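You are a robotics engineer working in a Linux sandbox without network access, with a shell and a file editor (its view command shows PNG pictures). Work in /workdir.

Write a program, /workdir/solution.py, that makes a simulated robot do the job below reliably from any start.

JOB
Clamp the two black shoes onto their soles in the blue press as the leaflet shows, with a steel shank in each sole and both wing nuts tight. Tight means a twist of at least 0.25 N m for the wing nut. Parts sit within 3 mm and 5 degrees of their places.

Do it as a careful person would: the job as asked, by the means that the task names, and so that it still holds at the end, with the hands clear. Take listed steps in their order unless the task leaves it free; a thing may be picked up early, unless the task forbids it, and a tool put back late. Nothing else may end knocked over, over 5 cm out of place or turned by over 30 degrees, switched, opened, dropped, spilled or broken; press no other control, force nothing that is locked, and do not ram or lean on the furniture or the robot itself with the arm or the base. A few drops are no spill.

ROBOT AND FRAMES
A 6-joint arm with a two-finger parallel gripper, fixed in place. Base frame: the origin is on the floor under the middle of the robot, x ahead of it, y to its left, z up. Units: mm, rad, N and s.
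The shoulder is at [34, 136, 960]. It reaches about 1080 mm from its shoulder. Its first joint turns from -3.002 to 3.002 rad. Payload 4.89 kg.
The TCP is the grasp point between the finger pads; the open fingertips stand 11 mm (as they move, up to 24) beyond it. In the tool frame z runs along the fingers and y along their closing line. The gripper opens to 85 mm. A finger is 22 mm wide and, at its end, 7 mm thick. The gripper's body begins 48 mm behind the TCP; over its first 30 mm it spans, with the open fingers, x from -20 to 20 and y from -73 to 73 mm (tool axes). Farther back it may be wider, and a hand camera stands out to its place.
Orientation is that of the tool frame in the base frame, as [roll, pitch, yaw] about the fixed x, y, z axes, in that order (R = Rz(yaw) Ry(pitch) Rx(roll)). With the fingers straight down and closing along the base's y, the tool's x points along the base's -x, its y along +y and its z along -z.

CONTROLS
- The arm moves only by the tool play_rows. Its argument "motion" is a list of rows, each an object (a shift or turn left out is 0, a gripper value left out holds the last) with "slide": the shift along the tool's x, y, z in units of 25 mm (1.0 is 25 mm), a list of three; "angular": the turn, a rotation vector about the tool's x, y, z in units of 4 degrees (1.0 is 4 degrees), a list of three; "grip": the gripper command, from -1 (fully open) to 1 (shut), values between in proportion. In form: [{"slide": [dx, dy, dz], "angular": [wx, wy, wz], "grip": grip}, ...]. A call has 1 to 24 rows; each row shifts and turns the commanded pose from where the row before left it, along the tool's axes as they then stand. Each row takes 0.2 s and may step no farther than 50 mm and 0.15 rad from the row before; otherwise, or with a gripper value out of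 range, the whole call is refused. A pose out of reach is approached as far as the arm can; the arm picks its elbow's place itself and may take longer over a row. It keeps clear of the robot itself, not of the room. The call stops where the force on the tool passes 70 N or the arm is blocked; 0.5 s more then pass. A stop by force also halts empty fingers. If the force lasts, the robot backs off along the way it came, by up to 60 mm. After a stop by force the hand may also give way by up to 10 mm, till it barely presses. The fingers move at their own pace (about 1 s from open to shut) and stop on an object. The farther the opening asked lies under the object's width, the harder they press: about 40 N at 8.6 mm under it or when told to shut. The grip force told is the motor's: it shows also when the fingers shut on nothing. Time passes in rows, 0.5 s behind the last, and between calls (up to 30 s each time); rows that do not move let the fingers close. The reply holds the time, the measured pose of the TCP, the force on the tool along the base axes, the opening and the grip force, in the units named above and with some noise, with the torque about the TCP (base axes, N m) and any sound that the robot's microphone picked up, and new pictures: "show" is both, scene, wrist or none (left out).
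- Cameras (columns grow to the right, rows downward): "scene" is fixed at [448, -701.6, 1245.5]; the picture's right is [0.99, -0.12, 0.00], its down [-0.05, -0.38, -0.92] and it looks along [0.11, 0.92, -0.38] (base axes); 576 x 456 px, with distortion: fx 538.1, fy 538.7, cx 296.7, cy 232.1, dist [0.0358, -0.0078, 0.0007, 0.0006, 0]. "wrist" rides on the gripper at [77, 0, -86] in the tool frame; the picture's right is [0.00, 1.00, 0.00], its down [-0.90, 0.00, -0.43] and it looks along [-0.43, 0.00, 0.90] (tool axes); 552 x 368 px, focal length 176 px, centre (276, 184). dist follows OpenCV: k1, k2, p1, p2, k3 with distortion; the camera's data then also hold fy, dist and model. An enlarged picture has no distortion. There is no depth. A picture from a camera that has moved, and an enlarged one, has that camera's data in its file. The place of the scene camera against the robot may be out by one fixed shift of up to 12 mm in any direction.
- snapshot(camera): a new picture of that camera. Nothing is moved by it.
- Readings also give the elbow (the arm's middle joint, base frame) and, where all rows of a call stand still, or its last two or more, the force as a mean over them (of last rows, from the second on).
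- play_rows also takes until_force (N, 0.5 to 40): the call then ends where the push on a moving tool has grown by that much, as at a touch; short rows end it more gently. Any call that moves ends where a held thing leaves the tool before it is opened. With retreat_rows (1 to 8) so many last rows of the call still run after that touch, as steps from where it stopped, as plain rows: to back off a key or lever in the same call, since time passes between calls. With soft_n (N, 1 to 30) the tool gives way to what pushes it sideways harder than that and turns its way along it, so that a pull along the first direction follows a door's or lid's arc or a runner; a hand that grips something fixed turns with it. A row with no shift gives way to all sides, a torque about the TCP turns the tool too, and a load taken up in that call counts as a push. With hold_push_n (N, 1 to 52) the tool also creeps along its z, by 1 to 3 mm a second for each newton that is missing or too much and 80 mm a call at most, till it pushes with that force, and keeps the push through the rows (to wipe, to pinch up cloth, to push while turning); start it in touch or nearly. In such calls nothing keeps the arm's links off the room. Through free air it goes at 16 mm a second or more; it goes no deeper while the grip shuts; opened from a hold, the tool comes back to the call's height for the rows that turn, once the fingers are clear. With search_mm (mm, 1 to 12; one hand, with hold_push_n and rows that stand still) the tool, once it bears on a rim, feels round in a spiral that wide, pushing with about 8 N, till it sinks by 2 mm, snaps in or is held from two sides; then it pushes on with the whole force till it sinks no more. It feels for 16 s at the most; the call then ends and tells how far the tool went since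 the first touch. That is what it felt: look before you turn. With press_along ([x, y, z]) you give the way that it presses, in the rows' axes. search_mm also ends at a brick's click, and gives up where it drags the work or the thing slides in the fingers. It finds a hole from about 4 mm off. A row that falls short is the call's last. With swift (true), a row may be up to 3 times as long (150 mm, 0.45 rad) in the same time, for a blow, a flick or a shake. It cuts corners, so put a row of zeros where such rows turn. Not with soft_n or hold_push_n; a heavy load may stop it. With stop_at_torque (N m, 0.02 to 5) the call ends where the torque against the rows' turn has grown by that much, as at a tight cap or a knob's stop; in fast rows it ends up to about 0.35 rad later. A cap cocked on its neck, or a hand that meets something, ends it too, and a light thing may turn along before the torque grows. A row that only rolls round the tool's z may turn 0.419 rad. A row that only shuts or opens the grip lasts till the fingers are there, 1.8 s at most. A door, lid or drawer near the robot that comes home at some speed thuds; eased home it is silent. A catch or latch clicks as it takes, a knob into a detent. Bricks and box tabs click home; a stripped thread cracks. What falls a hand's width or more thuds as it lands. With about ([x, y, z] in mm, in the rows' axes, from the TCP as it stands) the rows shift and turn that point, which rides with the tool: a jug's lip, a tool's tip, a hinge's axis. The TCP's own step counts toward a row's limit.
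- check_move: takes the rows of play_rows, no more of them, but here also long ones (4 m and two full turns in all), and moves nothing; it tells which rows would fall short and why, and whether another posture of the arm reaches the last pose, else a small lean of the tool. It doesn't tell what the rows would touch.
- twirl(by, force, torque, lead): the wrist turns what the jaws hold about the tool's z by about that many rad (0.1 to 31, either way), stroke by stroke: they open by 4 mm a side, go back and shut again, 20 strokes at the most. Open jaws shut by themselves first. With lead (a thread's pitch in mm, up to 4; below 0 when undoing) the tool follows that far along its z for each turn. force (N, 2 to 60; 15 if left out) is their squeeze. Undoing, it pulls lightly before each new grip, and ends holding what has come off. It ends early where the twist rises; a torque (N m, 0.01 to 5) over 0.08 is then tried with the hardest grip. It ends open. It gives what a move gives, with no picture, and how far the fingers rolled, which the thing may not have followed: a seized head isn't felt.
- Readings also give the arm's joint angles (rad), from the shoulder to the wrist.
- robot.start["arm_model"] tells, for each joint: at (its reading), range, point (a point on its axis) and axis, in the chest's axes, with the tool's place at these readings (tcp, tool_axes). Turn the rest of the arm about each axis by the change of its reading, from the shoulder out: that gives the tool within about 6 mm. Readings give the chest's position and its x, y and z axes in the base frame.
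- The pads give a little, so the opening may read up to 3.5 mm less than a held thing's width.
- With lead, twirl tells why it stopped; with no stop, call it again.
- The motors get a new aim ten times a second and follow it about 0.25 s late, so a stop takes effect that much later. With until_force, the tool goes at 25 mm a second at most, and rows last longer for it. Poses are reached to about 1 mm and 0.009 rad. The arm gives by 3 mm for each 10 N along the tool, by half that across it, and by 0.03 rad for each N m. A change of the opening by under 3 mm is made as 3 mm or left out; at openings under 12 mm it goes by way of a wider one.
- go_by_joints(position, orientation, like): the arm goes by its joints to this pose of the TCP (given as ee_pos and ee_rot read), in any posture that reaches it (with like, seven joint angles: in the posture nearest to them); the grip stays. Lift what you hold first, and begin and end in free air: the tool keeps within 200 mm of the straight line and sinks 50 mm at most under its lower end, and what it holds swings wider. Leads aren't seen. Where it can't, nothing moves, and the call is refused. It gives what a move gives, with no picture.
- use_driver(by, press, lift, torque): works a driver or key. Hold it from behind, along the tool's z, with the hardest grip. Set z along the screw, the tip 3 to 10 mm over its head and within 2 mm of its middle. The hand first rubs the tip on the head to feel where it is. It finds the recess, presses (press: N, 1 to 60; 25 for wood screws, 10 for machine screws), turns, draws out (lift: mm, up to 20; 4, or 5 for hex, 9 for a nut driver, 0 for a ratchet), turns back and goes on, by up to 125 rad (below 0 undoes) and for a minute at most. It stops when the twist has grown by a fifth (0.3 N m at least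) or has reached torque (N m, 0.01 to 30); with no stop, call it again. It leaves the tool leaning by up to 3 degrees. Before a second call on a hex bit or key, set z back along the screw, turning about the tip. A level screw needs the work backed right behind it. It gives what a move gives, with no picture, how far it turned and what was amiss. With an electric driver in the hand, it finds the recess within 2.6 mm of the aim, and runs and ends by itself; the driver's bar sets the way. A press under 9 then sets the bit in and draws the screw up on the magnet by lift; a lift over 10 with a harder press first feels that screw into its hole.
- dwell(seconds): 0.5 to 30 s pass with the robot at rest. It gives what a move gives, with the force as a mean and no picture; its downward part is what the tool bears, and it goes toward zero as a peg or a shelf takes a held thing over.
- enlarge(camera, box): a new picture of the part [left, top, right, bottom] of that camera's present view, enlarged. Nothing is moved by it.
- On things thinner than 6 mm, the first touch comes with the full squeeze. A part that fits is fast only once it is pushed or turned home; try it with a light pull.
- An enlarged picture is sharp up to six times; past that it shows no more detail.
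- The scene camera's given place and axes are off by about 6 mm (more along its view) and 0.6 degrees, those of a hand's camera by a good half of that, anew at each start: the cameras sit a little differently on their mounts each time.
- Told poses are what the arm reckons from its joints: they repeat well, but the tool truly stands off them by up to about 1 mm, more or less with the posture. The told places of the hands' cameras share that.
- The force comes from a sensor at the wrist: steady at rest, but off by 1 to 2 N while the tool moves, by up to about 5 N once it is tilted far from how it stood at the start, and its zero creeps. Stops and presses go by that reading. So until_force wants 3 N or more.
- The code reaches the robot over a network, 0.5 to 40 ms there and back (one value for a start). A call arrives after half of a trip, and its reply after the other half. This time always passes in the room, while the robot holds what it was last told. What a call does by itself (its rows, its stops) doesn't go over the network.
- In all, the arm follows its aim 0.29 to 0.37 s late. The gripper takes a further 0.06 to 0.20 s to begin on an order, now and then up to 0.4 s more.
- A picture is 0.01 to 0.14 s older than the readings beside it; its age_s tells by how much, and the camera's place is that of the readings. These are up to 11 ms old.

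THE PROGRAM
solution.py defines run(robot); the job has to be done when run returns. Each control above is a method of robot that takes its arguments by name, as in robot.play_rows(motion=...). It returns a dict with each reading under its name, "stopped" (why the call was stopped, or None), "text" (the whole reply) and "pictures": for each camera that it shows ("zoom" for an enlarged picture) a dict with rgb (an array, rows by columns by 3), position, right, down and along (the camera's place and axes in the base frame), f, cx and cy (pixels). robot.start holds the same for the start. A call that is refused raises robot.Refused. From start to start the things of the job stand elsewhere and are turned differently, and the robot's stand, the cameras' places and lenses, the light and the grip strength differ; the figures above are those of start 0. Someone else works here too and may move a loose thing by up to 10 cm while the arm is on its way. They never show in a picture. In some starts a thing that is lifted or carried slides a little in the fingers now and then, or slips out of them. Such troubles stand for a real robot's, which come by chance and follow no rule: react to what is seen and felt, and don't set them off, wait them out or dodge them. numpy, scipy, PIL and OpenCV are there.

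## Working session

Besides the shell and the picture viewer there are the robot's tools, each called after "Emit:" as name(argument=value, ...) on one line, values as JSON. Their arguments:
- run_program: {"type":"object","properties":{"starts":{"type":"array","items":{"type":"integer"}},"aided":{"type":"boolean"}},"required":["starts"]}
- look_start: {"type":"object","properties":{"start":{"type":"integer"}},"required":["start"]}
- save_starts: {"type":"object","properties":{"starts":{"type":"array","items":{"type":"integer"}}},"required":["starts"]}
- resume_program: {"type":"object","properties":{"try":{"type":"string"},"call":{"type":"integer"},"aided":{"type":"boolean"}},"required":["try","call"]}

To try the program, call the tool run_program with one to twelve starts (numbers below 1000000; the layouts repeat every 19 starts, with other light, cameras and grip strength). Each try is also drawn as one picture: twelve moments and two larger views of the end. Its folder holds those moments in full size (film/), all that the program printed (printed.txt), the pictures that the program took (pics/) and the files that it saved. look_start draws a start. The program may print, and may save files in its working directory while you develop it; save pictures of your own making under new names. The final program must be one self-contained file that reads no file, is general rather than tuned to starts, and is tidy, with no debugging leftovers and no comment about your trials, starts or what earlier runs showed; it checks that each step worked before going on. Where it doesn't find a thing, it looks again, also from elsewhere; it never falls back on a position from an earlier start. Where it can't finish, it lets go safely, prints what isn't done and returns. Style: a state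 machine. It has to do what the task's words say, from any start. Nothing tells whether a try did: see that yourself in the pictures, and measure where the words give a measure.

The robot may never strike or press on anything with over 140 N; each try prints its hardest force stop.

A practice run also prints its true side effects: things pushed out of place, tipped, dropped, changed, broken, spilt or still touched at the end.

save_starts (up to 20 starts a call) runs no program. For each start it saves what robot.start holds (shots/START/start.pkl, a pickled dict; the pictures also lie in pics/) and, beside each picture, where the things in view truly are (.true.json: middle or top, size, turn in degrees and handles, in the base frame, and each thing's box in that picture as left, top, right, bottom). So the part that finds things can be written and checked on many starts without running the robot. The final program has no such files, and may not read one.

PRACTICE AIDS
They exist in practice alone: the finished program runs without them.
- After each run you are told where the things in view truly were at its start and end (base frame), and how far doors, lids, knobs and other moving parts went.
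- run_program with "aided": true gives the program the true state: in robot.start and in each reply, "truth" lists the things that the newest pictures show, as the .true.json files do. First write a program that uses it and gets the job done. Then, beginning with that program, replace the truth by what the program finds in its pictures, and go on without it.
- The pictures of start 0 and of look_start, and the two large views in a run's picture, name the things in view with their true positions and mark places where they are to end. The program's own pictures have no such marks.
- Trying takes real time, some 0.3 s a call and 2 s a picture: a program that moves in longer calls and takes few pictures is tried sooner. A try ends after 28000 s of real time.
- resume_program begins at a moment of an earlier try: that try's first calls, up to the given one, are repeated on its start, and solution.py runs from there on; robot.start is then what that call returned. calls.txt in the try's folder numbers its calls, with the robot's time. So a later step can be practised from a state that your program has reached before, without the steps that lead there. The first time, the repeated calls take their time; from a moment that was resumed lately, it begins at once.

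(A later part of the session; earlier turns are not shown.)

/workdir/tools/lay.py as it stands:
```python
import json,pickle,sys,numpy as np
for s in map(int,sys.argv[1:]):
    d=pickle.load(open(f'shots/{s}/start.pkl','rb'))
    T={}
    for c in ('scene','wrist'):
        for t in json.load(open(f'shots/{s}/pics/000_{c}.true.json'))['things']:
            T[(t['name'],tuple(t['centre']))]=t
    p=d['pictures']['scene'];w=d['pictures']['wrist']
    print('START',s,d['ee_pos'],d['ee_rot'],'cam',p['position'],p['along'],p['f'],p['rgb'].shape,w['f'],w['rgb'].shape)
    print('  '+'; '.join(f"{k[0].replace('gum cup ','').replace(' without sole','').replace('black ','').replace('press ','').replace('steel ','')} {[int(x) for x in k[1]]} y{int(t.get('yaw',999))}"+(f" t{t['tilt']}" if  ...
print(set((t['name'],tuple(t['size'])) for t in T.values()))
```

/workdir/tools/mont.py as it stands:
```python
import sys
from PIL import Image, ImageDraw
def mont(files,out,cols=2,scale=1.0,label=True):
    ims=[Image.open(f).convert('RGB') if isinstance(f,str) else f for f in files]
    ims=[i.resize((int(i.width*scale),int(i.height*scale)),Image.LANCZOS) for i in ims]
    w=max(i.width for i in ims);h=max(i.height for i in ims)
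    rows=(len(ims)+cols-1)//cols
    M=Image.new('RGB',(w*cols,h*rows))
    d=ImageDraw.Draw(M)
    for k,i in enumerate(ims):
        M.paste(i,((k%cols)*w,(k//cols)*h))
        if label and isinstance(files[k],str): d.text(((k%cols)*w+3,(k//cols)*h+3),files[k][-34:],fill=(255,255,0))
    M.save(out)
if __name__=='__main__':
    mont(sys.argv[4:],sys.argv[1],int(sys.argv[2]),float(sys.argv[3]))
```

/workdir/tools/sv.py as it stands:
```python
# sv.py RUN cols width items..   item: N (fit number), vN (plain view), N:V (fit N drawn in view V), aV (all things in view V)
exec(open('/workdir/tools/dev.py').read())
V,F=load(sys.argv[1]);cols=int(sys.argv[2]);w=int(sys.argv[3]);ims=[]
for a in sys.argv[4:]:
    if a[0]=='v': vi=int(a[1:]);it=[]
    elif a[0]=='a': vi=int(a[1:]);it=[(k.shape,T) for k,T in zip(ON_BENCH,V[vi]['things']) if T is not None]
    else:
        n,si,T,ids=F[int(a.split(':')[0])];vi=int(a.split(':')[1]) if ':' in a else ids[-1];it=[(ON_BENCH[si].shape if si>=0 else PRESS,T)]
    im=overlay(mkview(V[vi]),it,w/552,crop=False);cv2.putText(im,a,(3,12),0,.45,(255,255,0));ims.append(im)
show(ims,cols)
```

View /workdir/start0/pics/000_scene.png

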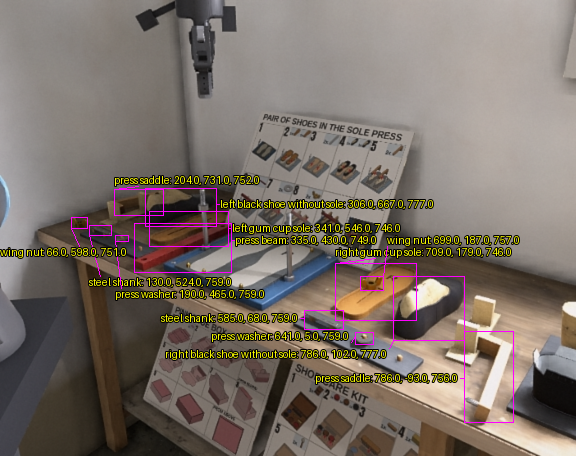

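```bash
cd /workdir && ls runs/019_start16 runs/018_start16; python3 tools/lay.py 16 | cut -c1-1500; grep -n "" runs/019_start16/log.txt | sed -n '/TAKE wing/,$p' | cut -c1-210 | head -70
```

```text
runs/018_start16:
calls.txt
film
film.png
log.txt
pics
printed.txt
solution.py
views.pkl

runs/019_start16:
calls.txt
film
film.png
log.txt
pics
printed.txt
solution.py
views.pkl
START 16 [433.8, 205.3, 1051.6] [-3.141, 0.0, 3.142] cam [ 127.  -142.5 2275.6] [ 0.1748  0.2711 -0.9465] 613.2 (456, 576, 3) 175.9 (368, 552, 3)
  leaflet [603, 514, 873] y-45; left shoe [244, 678, 777] y44; left sole [306, 581, 746] y45; beam [314, 474, 749] y45; saddle [147, 751, 777] y53; saddle [909, 128, 752] y31 t90; washer [155, 500, 759] y-45; washer [583, 51, 759] y-45; right shoe [750, 139, 777] y44; right sole [670, 217, 746] y45; right hardware board [570, 64, 752] y-45; shank [95, 560, 759] y-45; shank [523, 110, 759] y-45; wing nut [73, 512, 751] y-57; wing nut [652, 137, 751] y-135
{('press beam', (262.0, 28.0, 18.0)), ('press washer', (26.0, 26.0, 2.0)), ('right gum cup sole', (227.0, 86.0, 12.0)), ('wing nut', (45.0, 20.0, 22.0)), ('steel shank', (76.0, 12.0, 3.0)), ('right black shoe without sole', (219.0, 78.0, 75.0)), ('right hardware board', (220.0, 56.0, 24.0)), ('leaflet', (420.0, 193.0, 265.0)), ('left black shoe without sole', (219.0, 78.0, 75.0)), ('press saddle', (168.0, 24.0, 62.0)), ('left gum cup sole', (227.0, 86.0, 12.0))}
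76:136 TAKE wing nut -148.8 372.1 0.8 0.1 -0.1 78.4 tool -148.8 372.0 31.6 0.1 -0.1 78.4 w 20.6 cpu 38
77:139   #52 settle wing nut v [32] -148.8 372.1 1.3 -0.7 0.2 78.6 s=0.75 | err [-0.5 -1.1  1.5] 0.7 tilt 0
78:140    play  -148.0 371.5 101.5 0.1 -0.3 78.3 w 31.2 ff 0.0 F [ 0.5  1.1 -0. ] M [-0.11, 0.08, 0.03] 
79:143   #53 settle wing nut v [33] -149.1 372.4 0.8 -0.0 -0.0 78.6 s=0.69 | err [-0.7 -0.8  1. ] 0.7 tilt 0
80:144    play {'until_force': 8} -149.0 372.7 31.8 0.2 0.0 78.9 w 31.2 ff 0.0 F [-0.2  0.4  0.3] M [-0.06, -0.04, 0.03] 
81:146   #54 settle wing nut v [34] -149.1 372.3 0.9 -0.0 -0.0 78.7 s=0.70 | err [-0.7 -0.9  1.1] 0.7 tilt 0
82:147    play  -149.0 372.7 32.0 0.1 -0.1 78.9 w 20.3 ff 38.6 F [-0.5  0.4  0.3] M [-0.07, -0.1, 0.03] 
83:150   #55 held 0.2 -0.0 1.1 0.1 -0.9 -0.0 | wing nut v [35] -149.0 373.1 30.3 0.1 -1.0 78.9 s=0.67 | err [-0.7 -0.3  0.4] 1.0 tilt 0
84:153   #56 held 0.2 -0.0 1.3 0.1 -1.3 0.2 | wing nut v [36] -19.9 115.4 163.4 0.1 -0.4 -60.1 s=0.64 | err [-0.8  0.4 -0.4] -0.1 tilt 1
85:163   #57 held 0.3 -0.0 1.1 0.0 -1.4 0.4 | wing nut v [37] -19.9 115.4 156.7 0.2 0.0 -60.1 s=0.60 | err [-0.7  0.4 -0.1] -0.1 tilt 1
86:164    play {'until_force': 4} -19.5 115.9 181.2 0.3 1.4 -59.7 w 20.3 ff 39.0 F [0.1 1.1 1. ] M [-0.06, -0.05, 0.02] stopped in row 5: dF as much as was asked; the commanded pose now lies on the row's line, 
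87:166   #58 held 1.0 -0.0 1.4 0.1 -2.8 0.3 | wing nut v [38] -19.5 116.2 149.0 0.3 -1.4 -60.0 s=0.58 | err [-0.5 -0.   0.2] -0.0 tilt 0
88:167    play {'hold_push_n': 5, 'stop_at_torque': 0.3} -19.0 115.6 180.4 -1.1 -0.4 179.1 w 20.3 ff 39.0 F [1.4 4.9 4.6] M [-0.15, -0.06, 0.07]  out of reach, approached as far as the arm can: row 6 (row 6: jo
89:167 j6 3.07
90:168    play {'until_force': 6} -19.0 115.6 180.4 -1.2 -0.3 179.0 w 20.3 ff 39.3 F [ 3.   5.2 -0.1] M [-0.14, -0.07, 0.01] stopped in row 5: dF as much as was asked; the commanded pose now lies on the row's l
91:169    play {'until_force': 4} -19.0 115.5 180.4 -1.2 -0.6 179.2 w 20.3 ff 38.6 F [ 3.1  5.7 -0. ] M [-0.17, -0.14, -0.01] 
92:170    play  -18.9 115.6 180.4 -1.2 -0.6 179.2 w 58.1 ff 0.0 F [-0.1  1.5  0.5] M [-0.17, 0.01, 0.03] 
93:172   #59 settle wing nut v [39] -18.5 116.0 149.1 -0.0 -0.0 179.6 s=0.65 | err [ 0.7 -0.5  1.3] 0.7 tilt 0
94:173 j6 -0.079
95:174    play  -20.0 115.5 180.4 1.2 1.0 -0.8 w 20.3 ff 38.9 F [-0.4  1.4  0.2] M [-0.12, -0.08, 0.0] 
96:175    play {'stop_at_torque': 0.35} -18.5 115.9 179.6 -1.2 -0.1 179.2 w 20.3 ff 38.7 F [4.7 5.1 0.1] M [-0.11, -0.19, 0.05] 
97:175 j6 3.065
98:176    play  -18.4 115.9 179.6 -1.2 -0.1 179.0 w 58.1 ff 0.1 F [-0.6  0.9  0.1] M [-0.11, -0.09, 0.01] 
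99:177 j6 -0.077
100:178    play  -19.4 115.7 179.8 1.2 0.5 -0.8 w 20.3 ff 39.0 F [0.4 1.4 0.3] M [-0.03, 0.07, 0.04] 
101:179    play {'stop_at_torque': 0.35} -18.8 115.5 179.2 -1.2 -0.6 179.2 w 20.3 ff 38.8 F [ 2.6  3.7 -0.3] M [0.07, -0.08, 0.05] 
102:179 j6 3.065
103:180    play  -18.9 115.4 179.3 -1.5 -0.5 179.1 w 58.1 ff 0.0 F [-0.3  0.8  0.1] M [-0.14, -0.03, 0.03] 
104:181 j6 -0.073
105:182    play  -20.0 115.4 179.1 1.3 0.6 -1.0 w 20.3 ff 39.0 F [-0.3  1.3  0.2] M [0.01, -0.04, 0.03] 
106:183    play {'stop_at_torque': 0.35} -19.3 115.6 182.6 -1.4 -0.5 179.5 w 4.3 ff 35.4 F [-0.9  5.  11.8] M [-0.05, -0.21, 0.05] 
107:183 j6 3.06
108:184    play  -19.4 115.5 182.5 -1.4 -0.4 179.2 w 58.1 ff 0.1 F [-0.4  0.8  0.2] M [-0.11, -0.07, 0.02] 
109:185 j6 -0.073
110:186    play  -19.8 115.6 177.9 1.2 0.7 -1.0 w 20.3 ff 38.6 F [-0.9  1.5 -0.2] M [-0.08, -0.13, 0.04] 
111:187    play {'stop_at_torque': 0.35} -18.8 115.7 177.2 -1.3 -0.3 179.4 w 20.3 ff 39.0 F [4.9 5.3 0.3] M [-0.11, -0.16, 0.06] 
112:187 j6 3.063
113:188    play  -18.7 115.8 177.2 -1.3 -0.3 179.1 w 58.1 ff 0.1 F [-0.2  0.9  0.5] M [-0.11, -0.04, 0.03] 
114:190   #60 settle wing nut v [40] -18.5 116.2 145.8 -0.0 -0.0 -179.1 s=0.65 | err [ 0.7 -0.3  1. ] 0.9 tilt 0
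115:191 j6 -0.075
116:192    play  -20.0 115.5 177.3 1.1 0.8 -0.8 w 20.3 ff 38.8 F [-0.2  1.3  0.5] M [-0.02, -0.02, 0.04] 
117:193    play {'stop_at_torque': 0.35} -18.8 115.5 176.4 -1.4 -0.4 179.1 w 20.3 ff 39.1 F [5.6 5.4 0.5] M [-0.04, -0.13, 0.06] 
118:193 j6 3.067
119:194    play  -18.8 115.6 176.4 -1.4 -0.4 178.8 w 58.1 ff 0.1 F [-0.   0.8  0.5] M [-0.14, 0.0, 0.04] 
120:195 j6 -0.075
121:196    play  -19.6 115.7 176.5 1.0 0.5 -0.8 w 20.3 ff 38.5 F [-0.5  1.9  0.3] M [-0.1, -0.08, 0.04] 
122:197    play {'stop_at_torque': 0.35} -19.1 115.7 175.8 -1.1 -0.6 179.2 w 20.3 ff 38.9 F [2.8 4.5 0.3] M [-0.09, -0.18, 0.06] 
123:197 j6 3.068
124:198    play  -19.0 115.7 175.8 -1.1 -0.6 179.1 w 58.1 ff 0.1 F [-0.4  0.8  0.3] M [-0.11, -0.01, 0.03] 
125:199 j6 -0.077
126:200    play  -20.0 115.5 176.0 1.4 0.8 -0.8 w 20.3 ff 38.9 F [-0.5  0.3  0.6] M [0.03, -0.08, 0.01] 
127:201    play {'stop_at_torque': 0.35} -19.1 115.8 180.3 -1.3 -0.1 179.1 w 4.3 ff 35.4 F [-0.5  4.3 11.3] M [-0.06, -0.14, 0.06] 
128:201 j6 3.068
129:202    play  -19.3 115.8 180.2 -1.3 -0.1 179.0 w 58.1 ff 0.1 F [-0.2  1.2 -0. ] M [-0.15, 0.04, 0.02] 
130:203 j6 -0.073
131:204    play  -19.9 115.6 175.0 1.2 0.6 -1.0 w 20.3 ff 38.4 F [-0.2  1.6  0.6] M [-0.12, -0.02, 0.04] 
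132:205    play {'stop_at_torque': 0.35} -18.6 115.4 174.3 -1.2 -0.4 179.1 w 20.3 ff 38.3 F [ 5.7  5.9 -0.1] M [-0.13, -0.22, 0.06] 
133:205 j6 3.068
134:206    play  -18.6 115.5 174.3 -1.2 -0.4 178.8 w 58.1 ff 0.0 F [-0.5  1.1 -0. ] M [-0.11, -0.08, 0.02] 
135:208   #61 settle wing nut v [41] -18.4 115.9 142.8 0.0 -0.0 179.1 s=0.67 | err [ 0.8 -0.5  1. ] 0.1 tilt 0
136:209 j6 -0.068
137:210    play  -19.4 115.4 174.6 1.1 0.7 -1.1 w 20.3 ff 38.9 F [-0.5  1.3  0.6] M [-0.0, -0.08, 0.04] 
138:211    play {'stop_at_torque': 0.35} -19.2 115.6 178.2 -1.4 -0.4 179.4 w 4.3 ff 35.8 F [ 0.6  3.7 10.9] M [0.09, -0.09, 0.06] 
139:211 j6 3.063
140:212    play  -19.2 115.6 178.2 -1.3 -0.4 179.1 w 58.1 ff 0.1 F [-0.   0.5 -0.7] M [-0.05, -0.04, 0.01] 
141:213 j6 -0.075
142:214    play  -19.6 115.6 173.3 1.2 0.9 -1.0 w 20.3 ff 38.9 F [-0.4  1.3  0.1] M [-0.04, -0.06, 0.03] 
143:215    play {'stop_at_torque': 0.35} -18.6 115.4 172.8 -1.4 -0.7 179.1 w 20.3 ff 38.4 F [ 2.3  4.2 -0. ] M [-0.09, -0.2, -0.02] 
144:215 j6 3.067
145:216    play  -18.7 115.5 172.8 -1.4 -0.6 179.1 w 58.1 ff 0.1 F [-0.7  0.6  0.2] M [-0.04, -0.09, 0.02] 
```

```bash
cd /workdir && grep -E "shank|washer" runs/018_start16/log.txt | cut -c1-170 | head -60; python3 tools/sv.py 018 3 520 v31 v32 v33 v79 v80 v81
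```

```text
 34   #7 search shank v [6] -99.0 391.0 18.9 0.5 0.0 89.9 s=0.92 | err [-0.1 -0.5  1.2] -0.1 tilt 0
 34   #8 search shank v [6] -114.8 -229.3 18.8 0.7 0.3 90.2 s=0.92 | err [ 0.3 -0.   1. ] 0.3 tilt 0
 34   #9 search washer v [6] -99.2 307.1 19.1 -0.1 0.0 -0.0 s=0.94 | err [-0.2  0.4  1.3] -0.0 tilt 0
 34   #10 search washer v [6] -114.5 -313.3 19.3 -0.1 -0.1 0.0 s=0.94 | err [-0.   0.1  1.5] -0.0 tilt 0
129 TAKE shank -99.0 391.0 18.9 0.5 0.0 89.9 tool -98.9 366.0 41.9 0.5 0.0 89.9 w 12.6 cpu 37
132   #48 settle shank v [31] -99.3 391.0 18.6 0.0 0.0 90.0 s=0.90 | err [-0.3 -0.5  0.9] 0.1 tilt 0
136   #49 settle shank v [32] -99.3 390.8 18.5 -0.0 -0.0 90.0 s=0.90 | err [-0.3 -0.7  0.8] 0.1 tilt 0
139   #50 settle shank v [33] -99.1 390.7 18.5 -0.0 -0.0 90.0 s=0.84 | err [-0.2 -0.8  0.7] 0.1 tilt 0
143   #51 held -0.9 -0.2 2.5 0.0 -1.1 -0.1 | shank v [34] -99.4 392.3 46.5 -0.0 -1.1 90.1 s=0.82 | err [-0.4  0.7 -1.2] 0.2 tilt 0
146   #52 held -1.2 -0.1 3.1 0.1 -1.5 -0.2 | shank v [35] -29.8 52.8 38.6 -0.3 -0.4 -0.4 s=0.76 | err [ 0.9  0.1 -2.2] 0.7 tilt 1
149   #53 held -1.1 -0.1 3.0 0.1 -1.4 -0.1 | shank v [36] -29.8 53.2 33.3 0.1 -0.1 -0.6 s=0.77 | err [ 1.6 -0.3 -1.4] 0.5 tilt 1
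152   #54 held -1.0 -0.1 2.9 0.1 -1.4 -0.1 | shank v [37] -30.0 53.3 30.0 0.1 -0.0 -0.6 s=0.77 | err [ 1.4 -0.2 -1.8] 0.5 tilt 1
158   #56 settle shank v [38] -32.0 53.2 27.6 0.4 2.2 -0.6 s=0.90 | err [-0.6 -0.2  0.8] 0.4 tilt 2
158 TAKE shank -114.8 -229.3 18.8 0.7 0.3 90.2 tool -114.6 -204.2 41.6 -0.7 -0.3 -89.8 w 12.6 cpu 39
161   #58 settle shank v [39] -114.4 -228.8 18.5 0.0 0.0 90.2 s=0.91 | err [0.6 0.5 0.8] 0.3 tilt 0
165   #59 settle shank v [40] -114.5 -228.9 18.5 0.0 0.0 90.2 s=0.91 | err [0.5 0.5 0.8] 0.3 tilt 0
168   #60 settle shank v [41] -114.6 -228.9 18.6 0.0 -0.0 90.2 s=0.92 | err [0.5 0.4 0.8] 0.3 tilt 0
172   #61 held -0.3 -0.0 1.5 0.2 -1.5 -0.2 | shank v [42] -114.5 -229.5 47.4 0.0 1.2 90.7 s=0.74 | err [-0.1 -0.9 -1.3] -0.3 tilt 1
175   #62 held -0.8 -0.1 2.5 0.3 -1.9 -0.3 | shank v [43] -28.6 -53.8 39.3 -0.2 0.5 -179.6 s=0.76 | err [ 0.8 -0.5 -1.5] 0.5 tilt 1
182   #63 held -1.0 -0.1 2.9 0.3 -2.0 -0.3 | shank v [44] -29.6 -53.6 33.2 0.1 -0.1 -179.4 s=0.77 | err [ 1.1 -0.3 -1.5] 0.7 tilt 2
185   #64 held -1.0 -0.1 3.0 0.4 -2.1 -0.3 | shank v [45] -29.6 -53.7 30.1 0.1 -0.0 -179.3 s=0.78 | err [ 1.1 -0.4 -1.6] 0.7 tilt 2
191   #66 settle shank v [46] -32.1 -53.5 27.9 0.3 -2.4 -179.6 s=0.90 | err [-1.3 -0.2  1.2] 0.5 tilt 2
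322 TAKE washer -99.2 307.1 19.1 -0.1 0.0 -0.0 tool -99.2 307.1 40.6 -0.1 0.1 30.0 w 27 cpu 50
325   #108 settle washer v [79] -99.0 307.2 17.7 0.0 -0.0 -0.0 s=0.83 | err [ 0.   0.6 -0.1] 0.0 tilt 0
329   #109 settle washer v [80] -99.2 307.1 18.4 0.0 -0.0 -0.0 s=0.81 | err [-0.2  0.4  0.6] 0.0 tilt 0
332   #110 settle washer v [81] -99.2 307.1 18.1 0.0 -0.0 -0.0 s=0.81 | err [-0.1  0.4  0.3] 0.0 tilt 0
336   #111 held 0.6 -0.0 0.1 -0.1 0.2 0.3 | washer v [82] -100.0 306.8 48.5 0.0 0.1 -0.2 s=0.79 | err [-0.2 -0.6  0.7] -0.0 tilt 0
339   #112 held 0.6 -0.0 -0.1 -0.1 0.4 0.5 | washer v [83] -20.0 115.9 163.9 -0.1 0.2 -30.3 s=0.78 | err [-0.7 -0.5  1.1] 0.0 tilt 0
346   #113 held 0.7 -0.1 -0.2 -0.2 0.5 0.6 | washer v [84] -20.3 116.1 158.5 -0.1 -0.1 -30.2 s=0.73 | err [-1.  -0.3  1.6] -0.0 tilt 0
349   #114 held 0.7 -0.1 -0.2 -0.2 0.6 0.7 | washer v [85] -20.3 116.0 142.5 -0.2 0.0 -30.3 s=0.69 | err [-1.  -0.4  1.6] -0.0 tilt 0
355   #116 settle washer v [86] -19.1 115.7 139.0 0.0 0.0 -30.0 s=0.75 | err [ 0.2 -0.7  0.2] -0.0 tilt 1
355 TAKE washer -114.5 -313.3 19.3 -0.1 -0.1 0.0 tool -114.5 -313.3 40.7 0.0 -0.1 -60.0 w 27 cpu 52
358   #118 settle washer v [87] -114.2 -313.3 18.2 -0.0 -0.0 -0.0 s=0.83 | err [0.3 0.1 0.4] 0.0 tilt 0
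362   #119 settle washer v [88] -114.3 -313.3 18.1 -0.0 -0.0 -0.0 s=0.77 | err [0.2 0.2 0.3] 0.0 tilt 0
365   #120 settle washer v [89] -114.4 -313.2 18.3 -0.0 -0.0 -0.0 s=0.79 | err [0.1 0.3 0.5] 0.0 tilt 0
369   #121 held 0.0 -0.1 -1.7 -0.3 0.5 0.3 | washer v [90] -114.4 -312.7 49.6 0.3 0.1 -0.2 s=0.76 | err [0.1 0.8 0.8] 0.0 tilt 0
372   #122 held 0.2 -0.1 -2.0 -0.3 0.8 0.6 | washer v [91] -19.9 -116.2 163.7 0.6 0.2 29.6 s=0.77 | err [-1.1  0.1  1.9] -0.0 tilt 0
382   #123 held 0.2 -0.1 -2.0 -0.4 0.9 0.8 | washer v [92] -20.2 -116.9 157.4 -0.0 0.3 29.9 s=0.73 | err [-1.4  0.8  1.6] 0.0 tilt 0
385   #124 held 0.2 -0.1 -2.1 -0.4 0.9 1.0 | washer v [93] -20.1 -116.7 155.4 -0.0 0.2 29.7 s=0.74 | err [-0.6  0.2  1.6] 0.0 tilt 0
391   #126 settle washer v [94] -20.0 -115.4 137.9 0.0 0.0 30.0 s=0.89 | err [-0.5  0.2  0.1] -0.0 tilt 1
```

View /workdir/v/a.png

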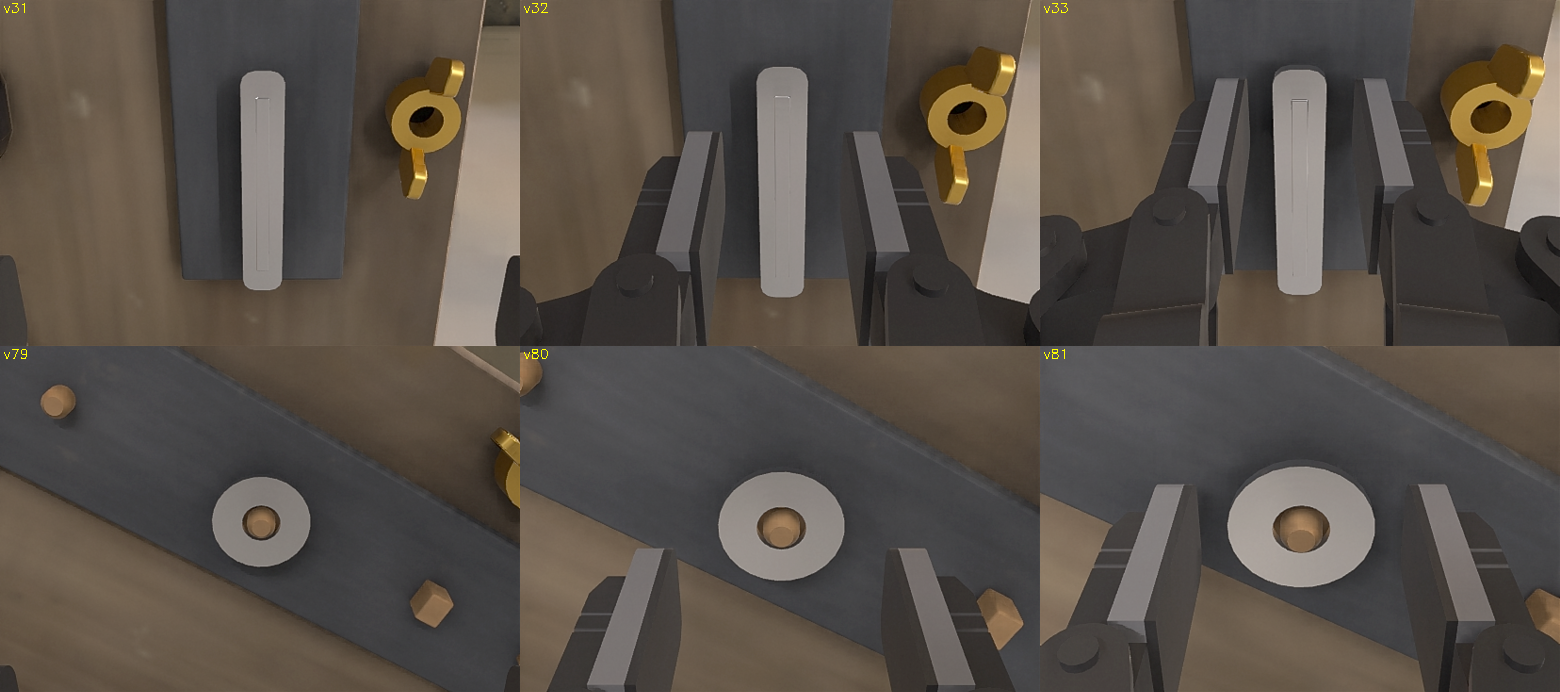

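```bash
cd /workdir && python3 tools/sv.py 018 3 600 50 51 53 110 111 113
```

```text
(no output)
```

View /workdir/v/a.png

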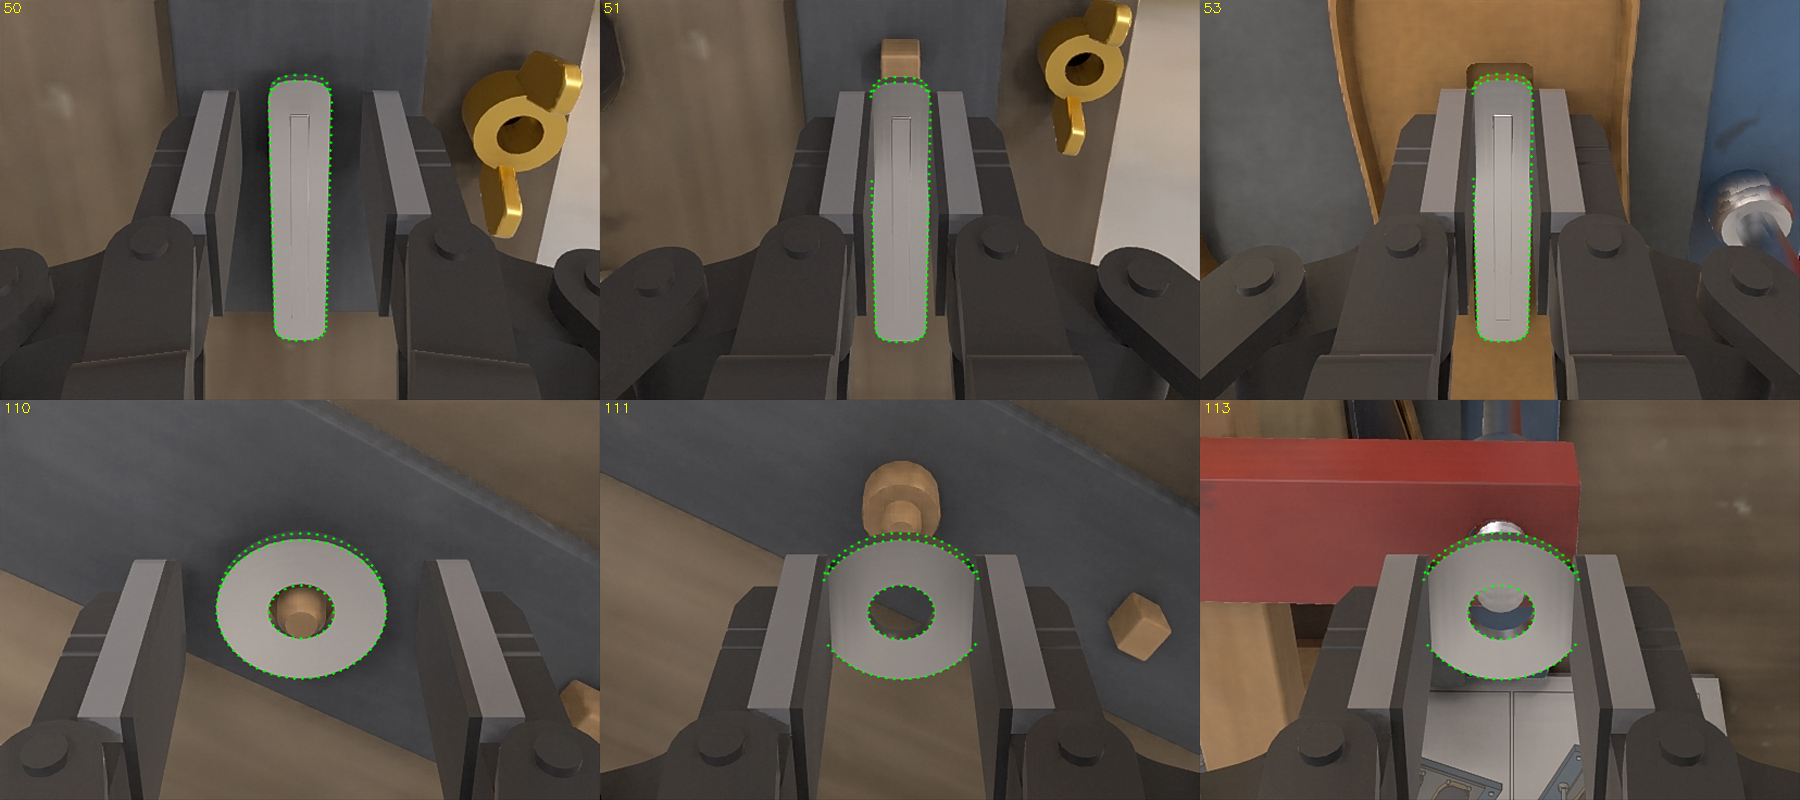

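```bash
cd /workdir && tail -32 runs/019_start16/log.txt | grep -v j6 | cut -c1-200; grep -E "saddle|shoe|beam" runs/018_start16/log.txt | grep -E "settle" | cut -c1-150 | tail -22; ls v pics | head -40
```

```text
212    play  -19.2 115.6 178.2 -1.3 -0.4 179.1 w 58.1 ff 0.1 F [-0.   0.5 -0.7] M [-0.05, -0.04, 0.01] 
214    play  -19.6 115.6 173.3 1.2 0.9 -1.0 w 20.3 ff 38.9 F [-0.4  1.3  0.1] M [-0.04, -0.06, 0.03] 
215    play {'stop_at_torque': 0.35} -18.6 115.4 172.8 -1.4 -0.7 179.1 w 20.3 ff 38.4 F [ 2.3  4.2 -0. ] M [-0.09, -0.2, -0.02] 
216    play  -18.7 115.5 172.8 -1.4 -0.6 179.1 w 58.1 ff 0.1 F [-0.7  0.6  0.2] M [-0.04, -0.09, 0.02] 
218    play  -19.8 115.7 172.6 1.0 0.5 -1.0 w 20.3 ff 38.7 F [-0.2  1.8  0.9] M [-0.11, -0.02, 0.05] 
219    play {'stop_at_torque': 0.35} -18.6 115.6 171.9 -1.1 -0.5 179.1 w 20.3 ff 38.7 F [ 2.2  4.6 -0. ] M [-0.11, -0.23, 0.07] 
220    play  -18.6 115.6 171.9 -1.1 -0.5 179.0 w 58.1 ff 0.0 F [-1.2  0.9  0.2] M [-0.11, -0.17, 0.03] 
222    play  -19.8 115.8 171.7 1.2 0.6 -1.0 w 20.3 ff 38.6 F [-0.3  2.1  0.1] M [-0.22, -0.06, 0.04] 
223    play {'stop_at_torque': 0.35} -19.3 115.7 171.5 -0.8 0.8 -109.2 w 19.1 ff 38.5 F [-0.8  0.1  0.3] M [-0.1, -0.1, -0.43] stopped in row 7: the torque grew by the amount asked; the commanded pose
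224    play {'show': 'none'} -19.3 115.8 171.5 -0.8 0.8 -109.0 w 19.1 ff 38.9 F [-0.7 -0.4  0.5] M [-0.12, -0.2, -0.27] 
226    play {'show': 'none'} -19.4 115.7 171.6 -0.8 0.8 -111.1 w 19.1 ff 39.0 F [-0.4  1.2  0.7] M [-0.11, 0.06, 0.03] 
228    play {'show': 'none'} -19.4 115.7 171.6 -0.7 0.8 -114.1 w 18.7 ff 38.2 F [-0.2  0.9  0.5] M [-0.04, 0.06, 0.2] 
230    play {'show': 'none'} -19.3 115.7 171.6 -0.7 0.8 -116.5 w 19.1 ff 39.1 F [0.  0.7 0.3] M [0.03, -0.0, 0.28] 
232    play {'show': 'none'} -19.3 115.8 171.6 -1.1 0.5 -119.7 w 19.5 ff 39.3 F [0.  1.1 0.2] M [-0.21, -0.2, 0.33] 
234    play {'show': 'none'} -19.3 115.8 171.6 -1.0 0.5 -122.7 w 19.5 ff 39.3 F [-0.5  1.   0.8] M [-0.23, -0.18, 0.32] 
236    play {'show': 'none'} -19.3 115.7 171.6 -0.9 0.5 -125.4 w 19.9 ff 39.1 F [-0.4  0.   0.6] M [-0.02, -0.05, 0.39] 
237    play  -19.3 115.8 171.6 -1.0 0.5 -126.4 w 58.1 ff 0.0 F [-0.5  0.6  0.3] M [-0.12, -0.12, 0.03] 
239   #62 polish wing nut v [42] -19.1 116.3 140.3 0.5 -1.8 -103.4 s=0.45 | err [0.1 0.2 0.5] -12.3 tilt 0
239   #63 settle wing nut v [42] -18.9 117.0 141.0 0.0 -0.0 -103.5 s=0.45 | err [0.3 0.6 1.2] -12.5 tilt 0
240 cpu 40
194   #68 settle shoe v [47] 90.4 369.7 -0.5 -0.0 0.0 -0.7 s=0.66 | err [ 0.6 -0.2  0.2] 0.3 tilt 0
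198   #69 settle shoe v [48] 90.2 369.8 -0.3 -0.0 0.0 -0.7 s=0.58 | err [ 0.5 -0.1  0.4] 0.4 tilt 0
201   #70 settle shoe v [49] 90.2 369.8 -0.2 -0.0 0.0 -0.7 s=0.59 | err [ 0.4 -0.1  0.5] 0.4 tilt 0
227   #76 settle shoe v [54] -0.2 50.2 29.8 -0.4 1.1 0.8 s=0.65 | err [0.1 0.1 0.5] -0.1 tilt 1
230   #78 settle shoe v [55] 65.9 -370.2 -0.5 0.0 0.0 -1.2 s=0.58 | err [ 0.1 -0.2  0.2] -0.2 tilt 0
234   #79 settle shoe v [56] 65.8 -370.4 -0.4 0.0 0.0 -1.4 s=0.55 | err [ 0.1 -0.5  0.3] -0.4 tilt 0
237   #80 settle shoe v [57] 65.9 -370.4 -0.3 0.0 0.0 -1.4 s=0.56 | err [ 0.1 -0.5  0.3] -0.4 tilt 0
256   #86 settle shoe v [62] -0.1 -51.8 30.4 -1.8 0.6 -0.1 s=0.62 | err [-0.7 -0.3  0.1] -0.0 tilt 2
259   #88 settle saddle v [63] 72.5 491.5 36.8 4.8 -0.3 7.6 s=0.77 | err [-0.5  1.9  0.1] -0.4 tilt 0
263   #89 settle saddle v [64] 72.6 488.9 37.0 0.0 -0.0 7.5 s=0.80 | err [-0.4 -0.7  0.3] -0.5 tilt 0
266   #90 settle saddle v [65] 72.6 488.9 37.0 -0.0 -0.0 7.5 s=0.79 | err [-0.3 -0.7  0.3] -0.5 tilt 0
289   #96 settle saddle v [70] -0.4 50.4 87.7 0.0 -0.0 1.3 s=0.79 | err [-0.1 -0.2 -2.1] 0.4 tilt 1
292   #98 settle beam v [71] -5.7 176.1 8.7 0.0 -0.0 0.0 s=0.91 | err [-0.6  0.3 -0.1] 0.1 tilt 0
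296   #99 settle beam v [72] -5.7 176.0 8.9 0.0 -0.0 -0.0 s=0.90 | err [-0.6  0.3  0. ] 0.0 tilt 0
299   #100 settle beam v [73] -5.6 176.0 8.9 0.0 -0.0 -0.0 s=0.82 | err [-0.5  0.2  0.1] 0.0 tilt 0
322   #106 settle beam v [78] -19.4 -1.1 128.9 -0.0 0.0 -90.1 s=0.86 | err [ 0.7 -0.9  0. ] -0.0 tilt 1
pics:

v:
a.png
b.png
c.png
poses0.pkl
poses1.pkl
poses10.pkl
poses11.pkl
poses12.pkl
poses13.pkl
poses14.pkl
poses15.pkl
poses16.pkl
poses17.pkl
poses18.pkl
poses2.pkl
poses3.pkl
poses4.pkl
poses5.pkl
poses6.pkl
poses7.pkl
poses8.pkl
poses9.pkl
```

```bash
cd /workdir && ls runs | head -12; ls runs/001*/pics runs/002*/pics 2>/dev/null | head -40
```

```text
001_start0
004_start12
005_start2
006_start2
007_start2
008_start0
008_start7
009_start1
009_start10
009_start2
009_start3
009_start4
runs/001_start0/pics:
000_scene.json
000_scene.png
000_wrist.json
000_wrist.png
001_zoom.json
001_zoom.png
002_zoom.json
002_zoom.png
003_zoom.json
003_zoom.png
004_zoom.json
004_zoom.png
005_zoom.json
005_zoom.png
006_zoom.json
006_zoom.png
007_zoom.json
007_zoom.png
008_zoom.json
008_zoom.png
009_zoom.json
009_zoom.png
010_zoom.json
010_zoom.png
011_zoom.json
011_zoom.png
012_zoom.json
012_zoom.png
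```

```bash
cd /workdir && python3 tools/mont.py v/a.png 4 0.8 runs/001_start0/pics/00[1-8]_zoom.png
```

```text
(no output)
```

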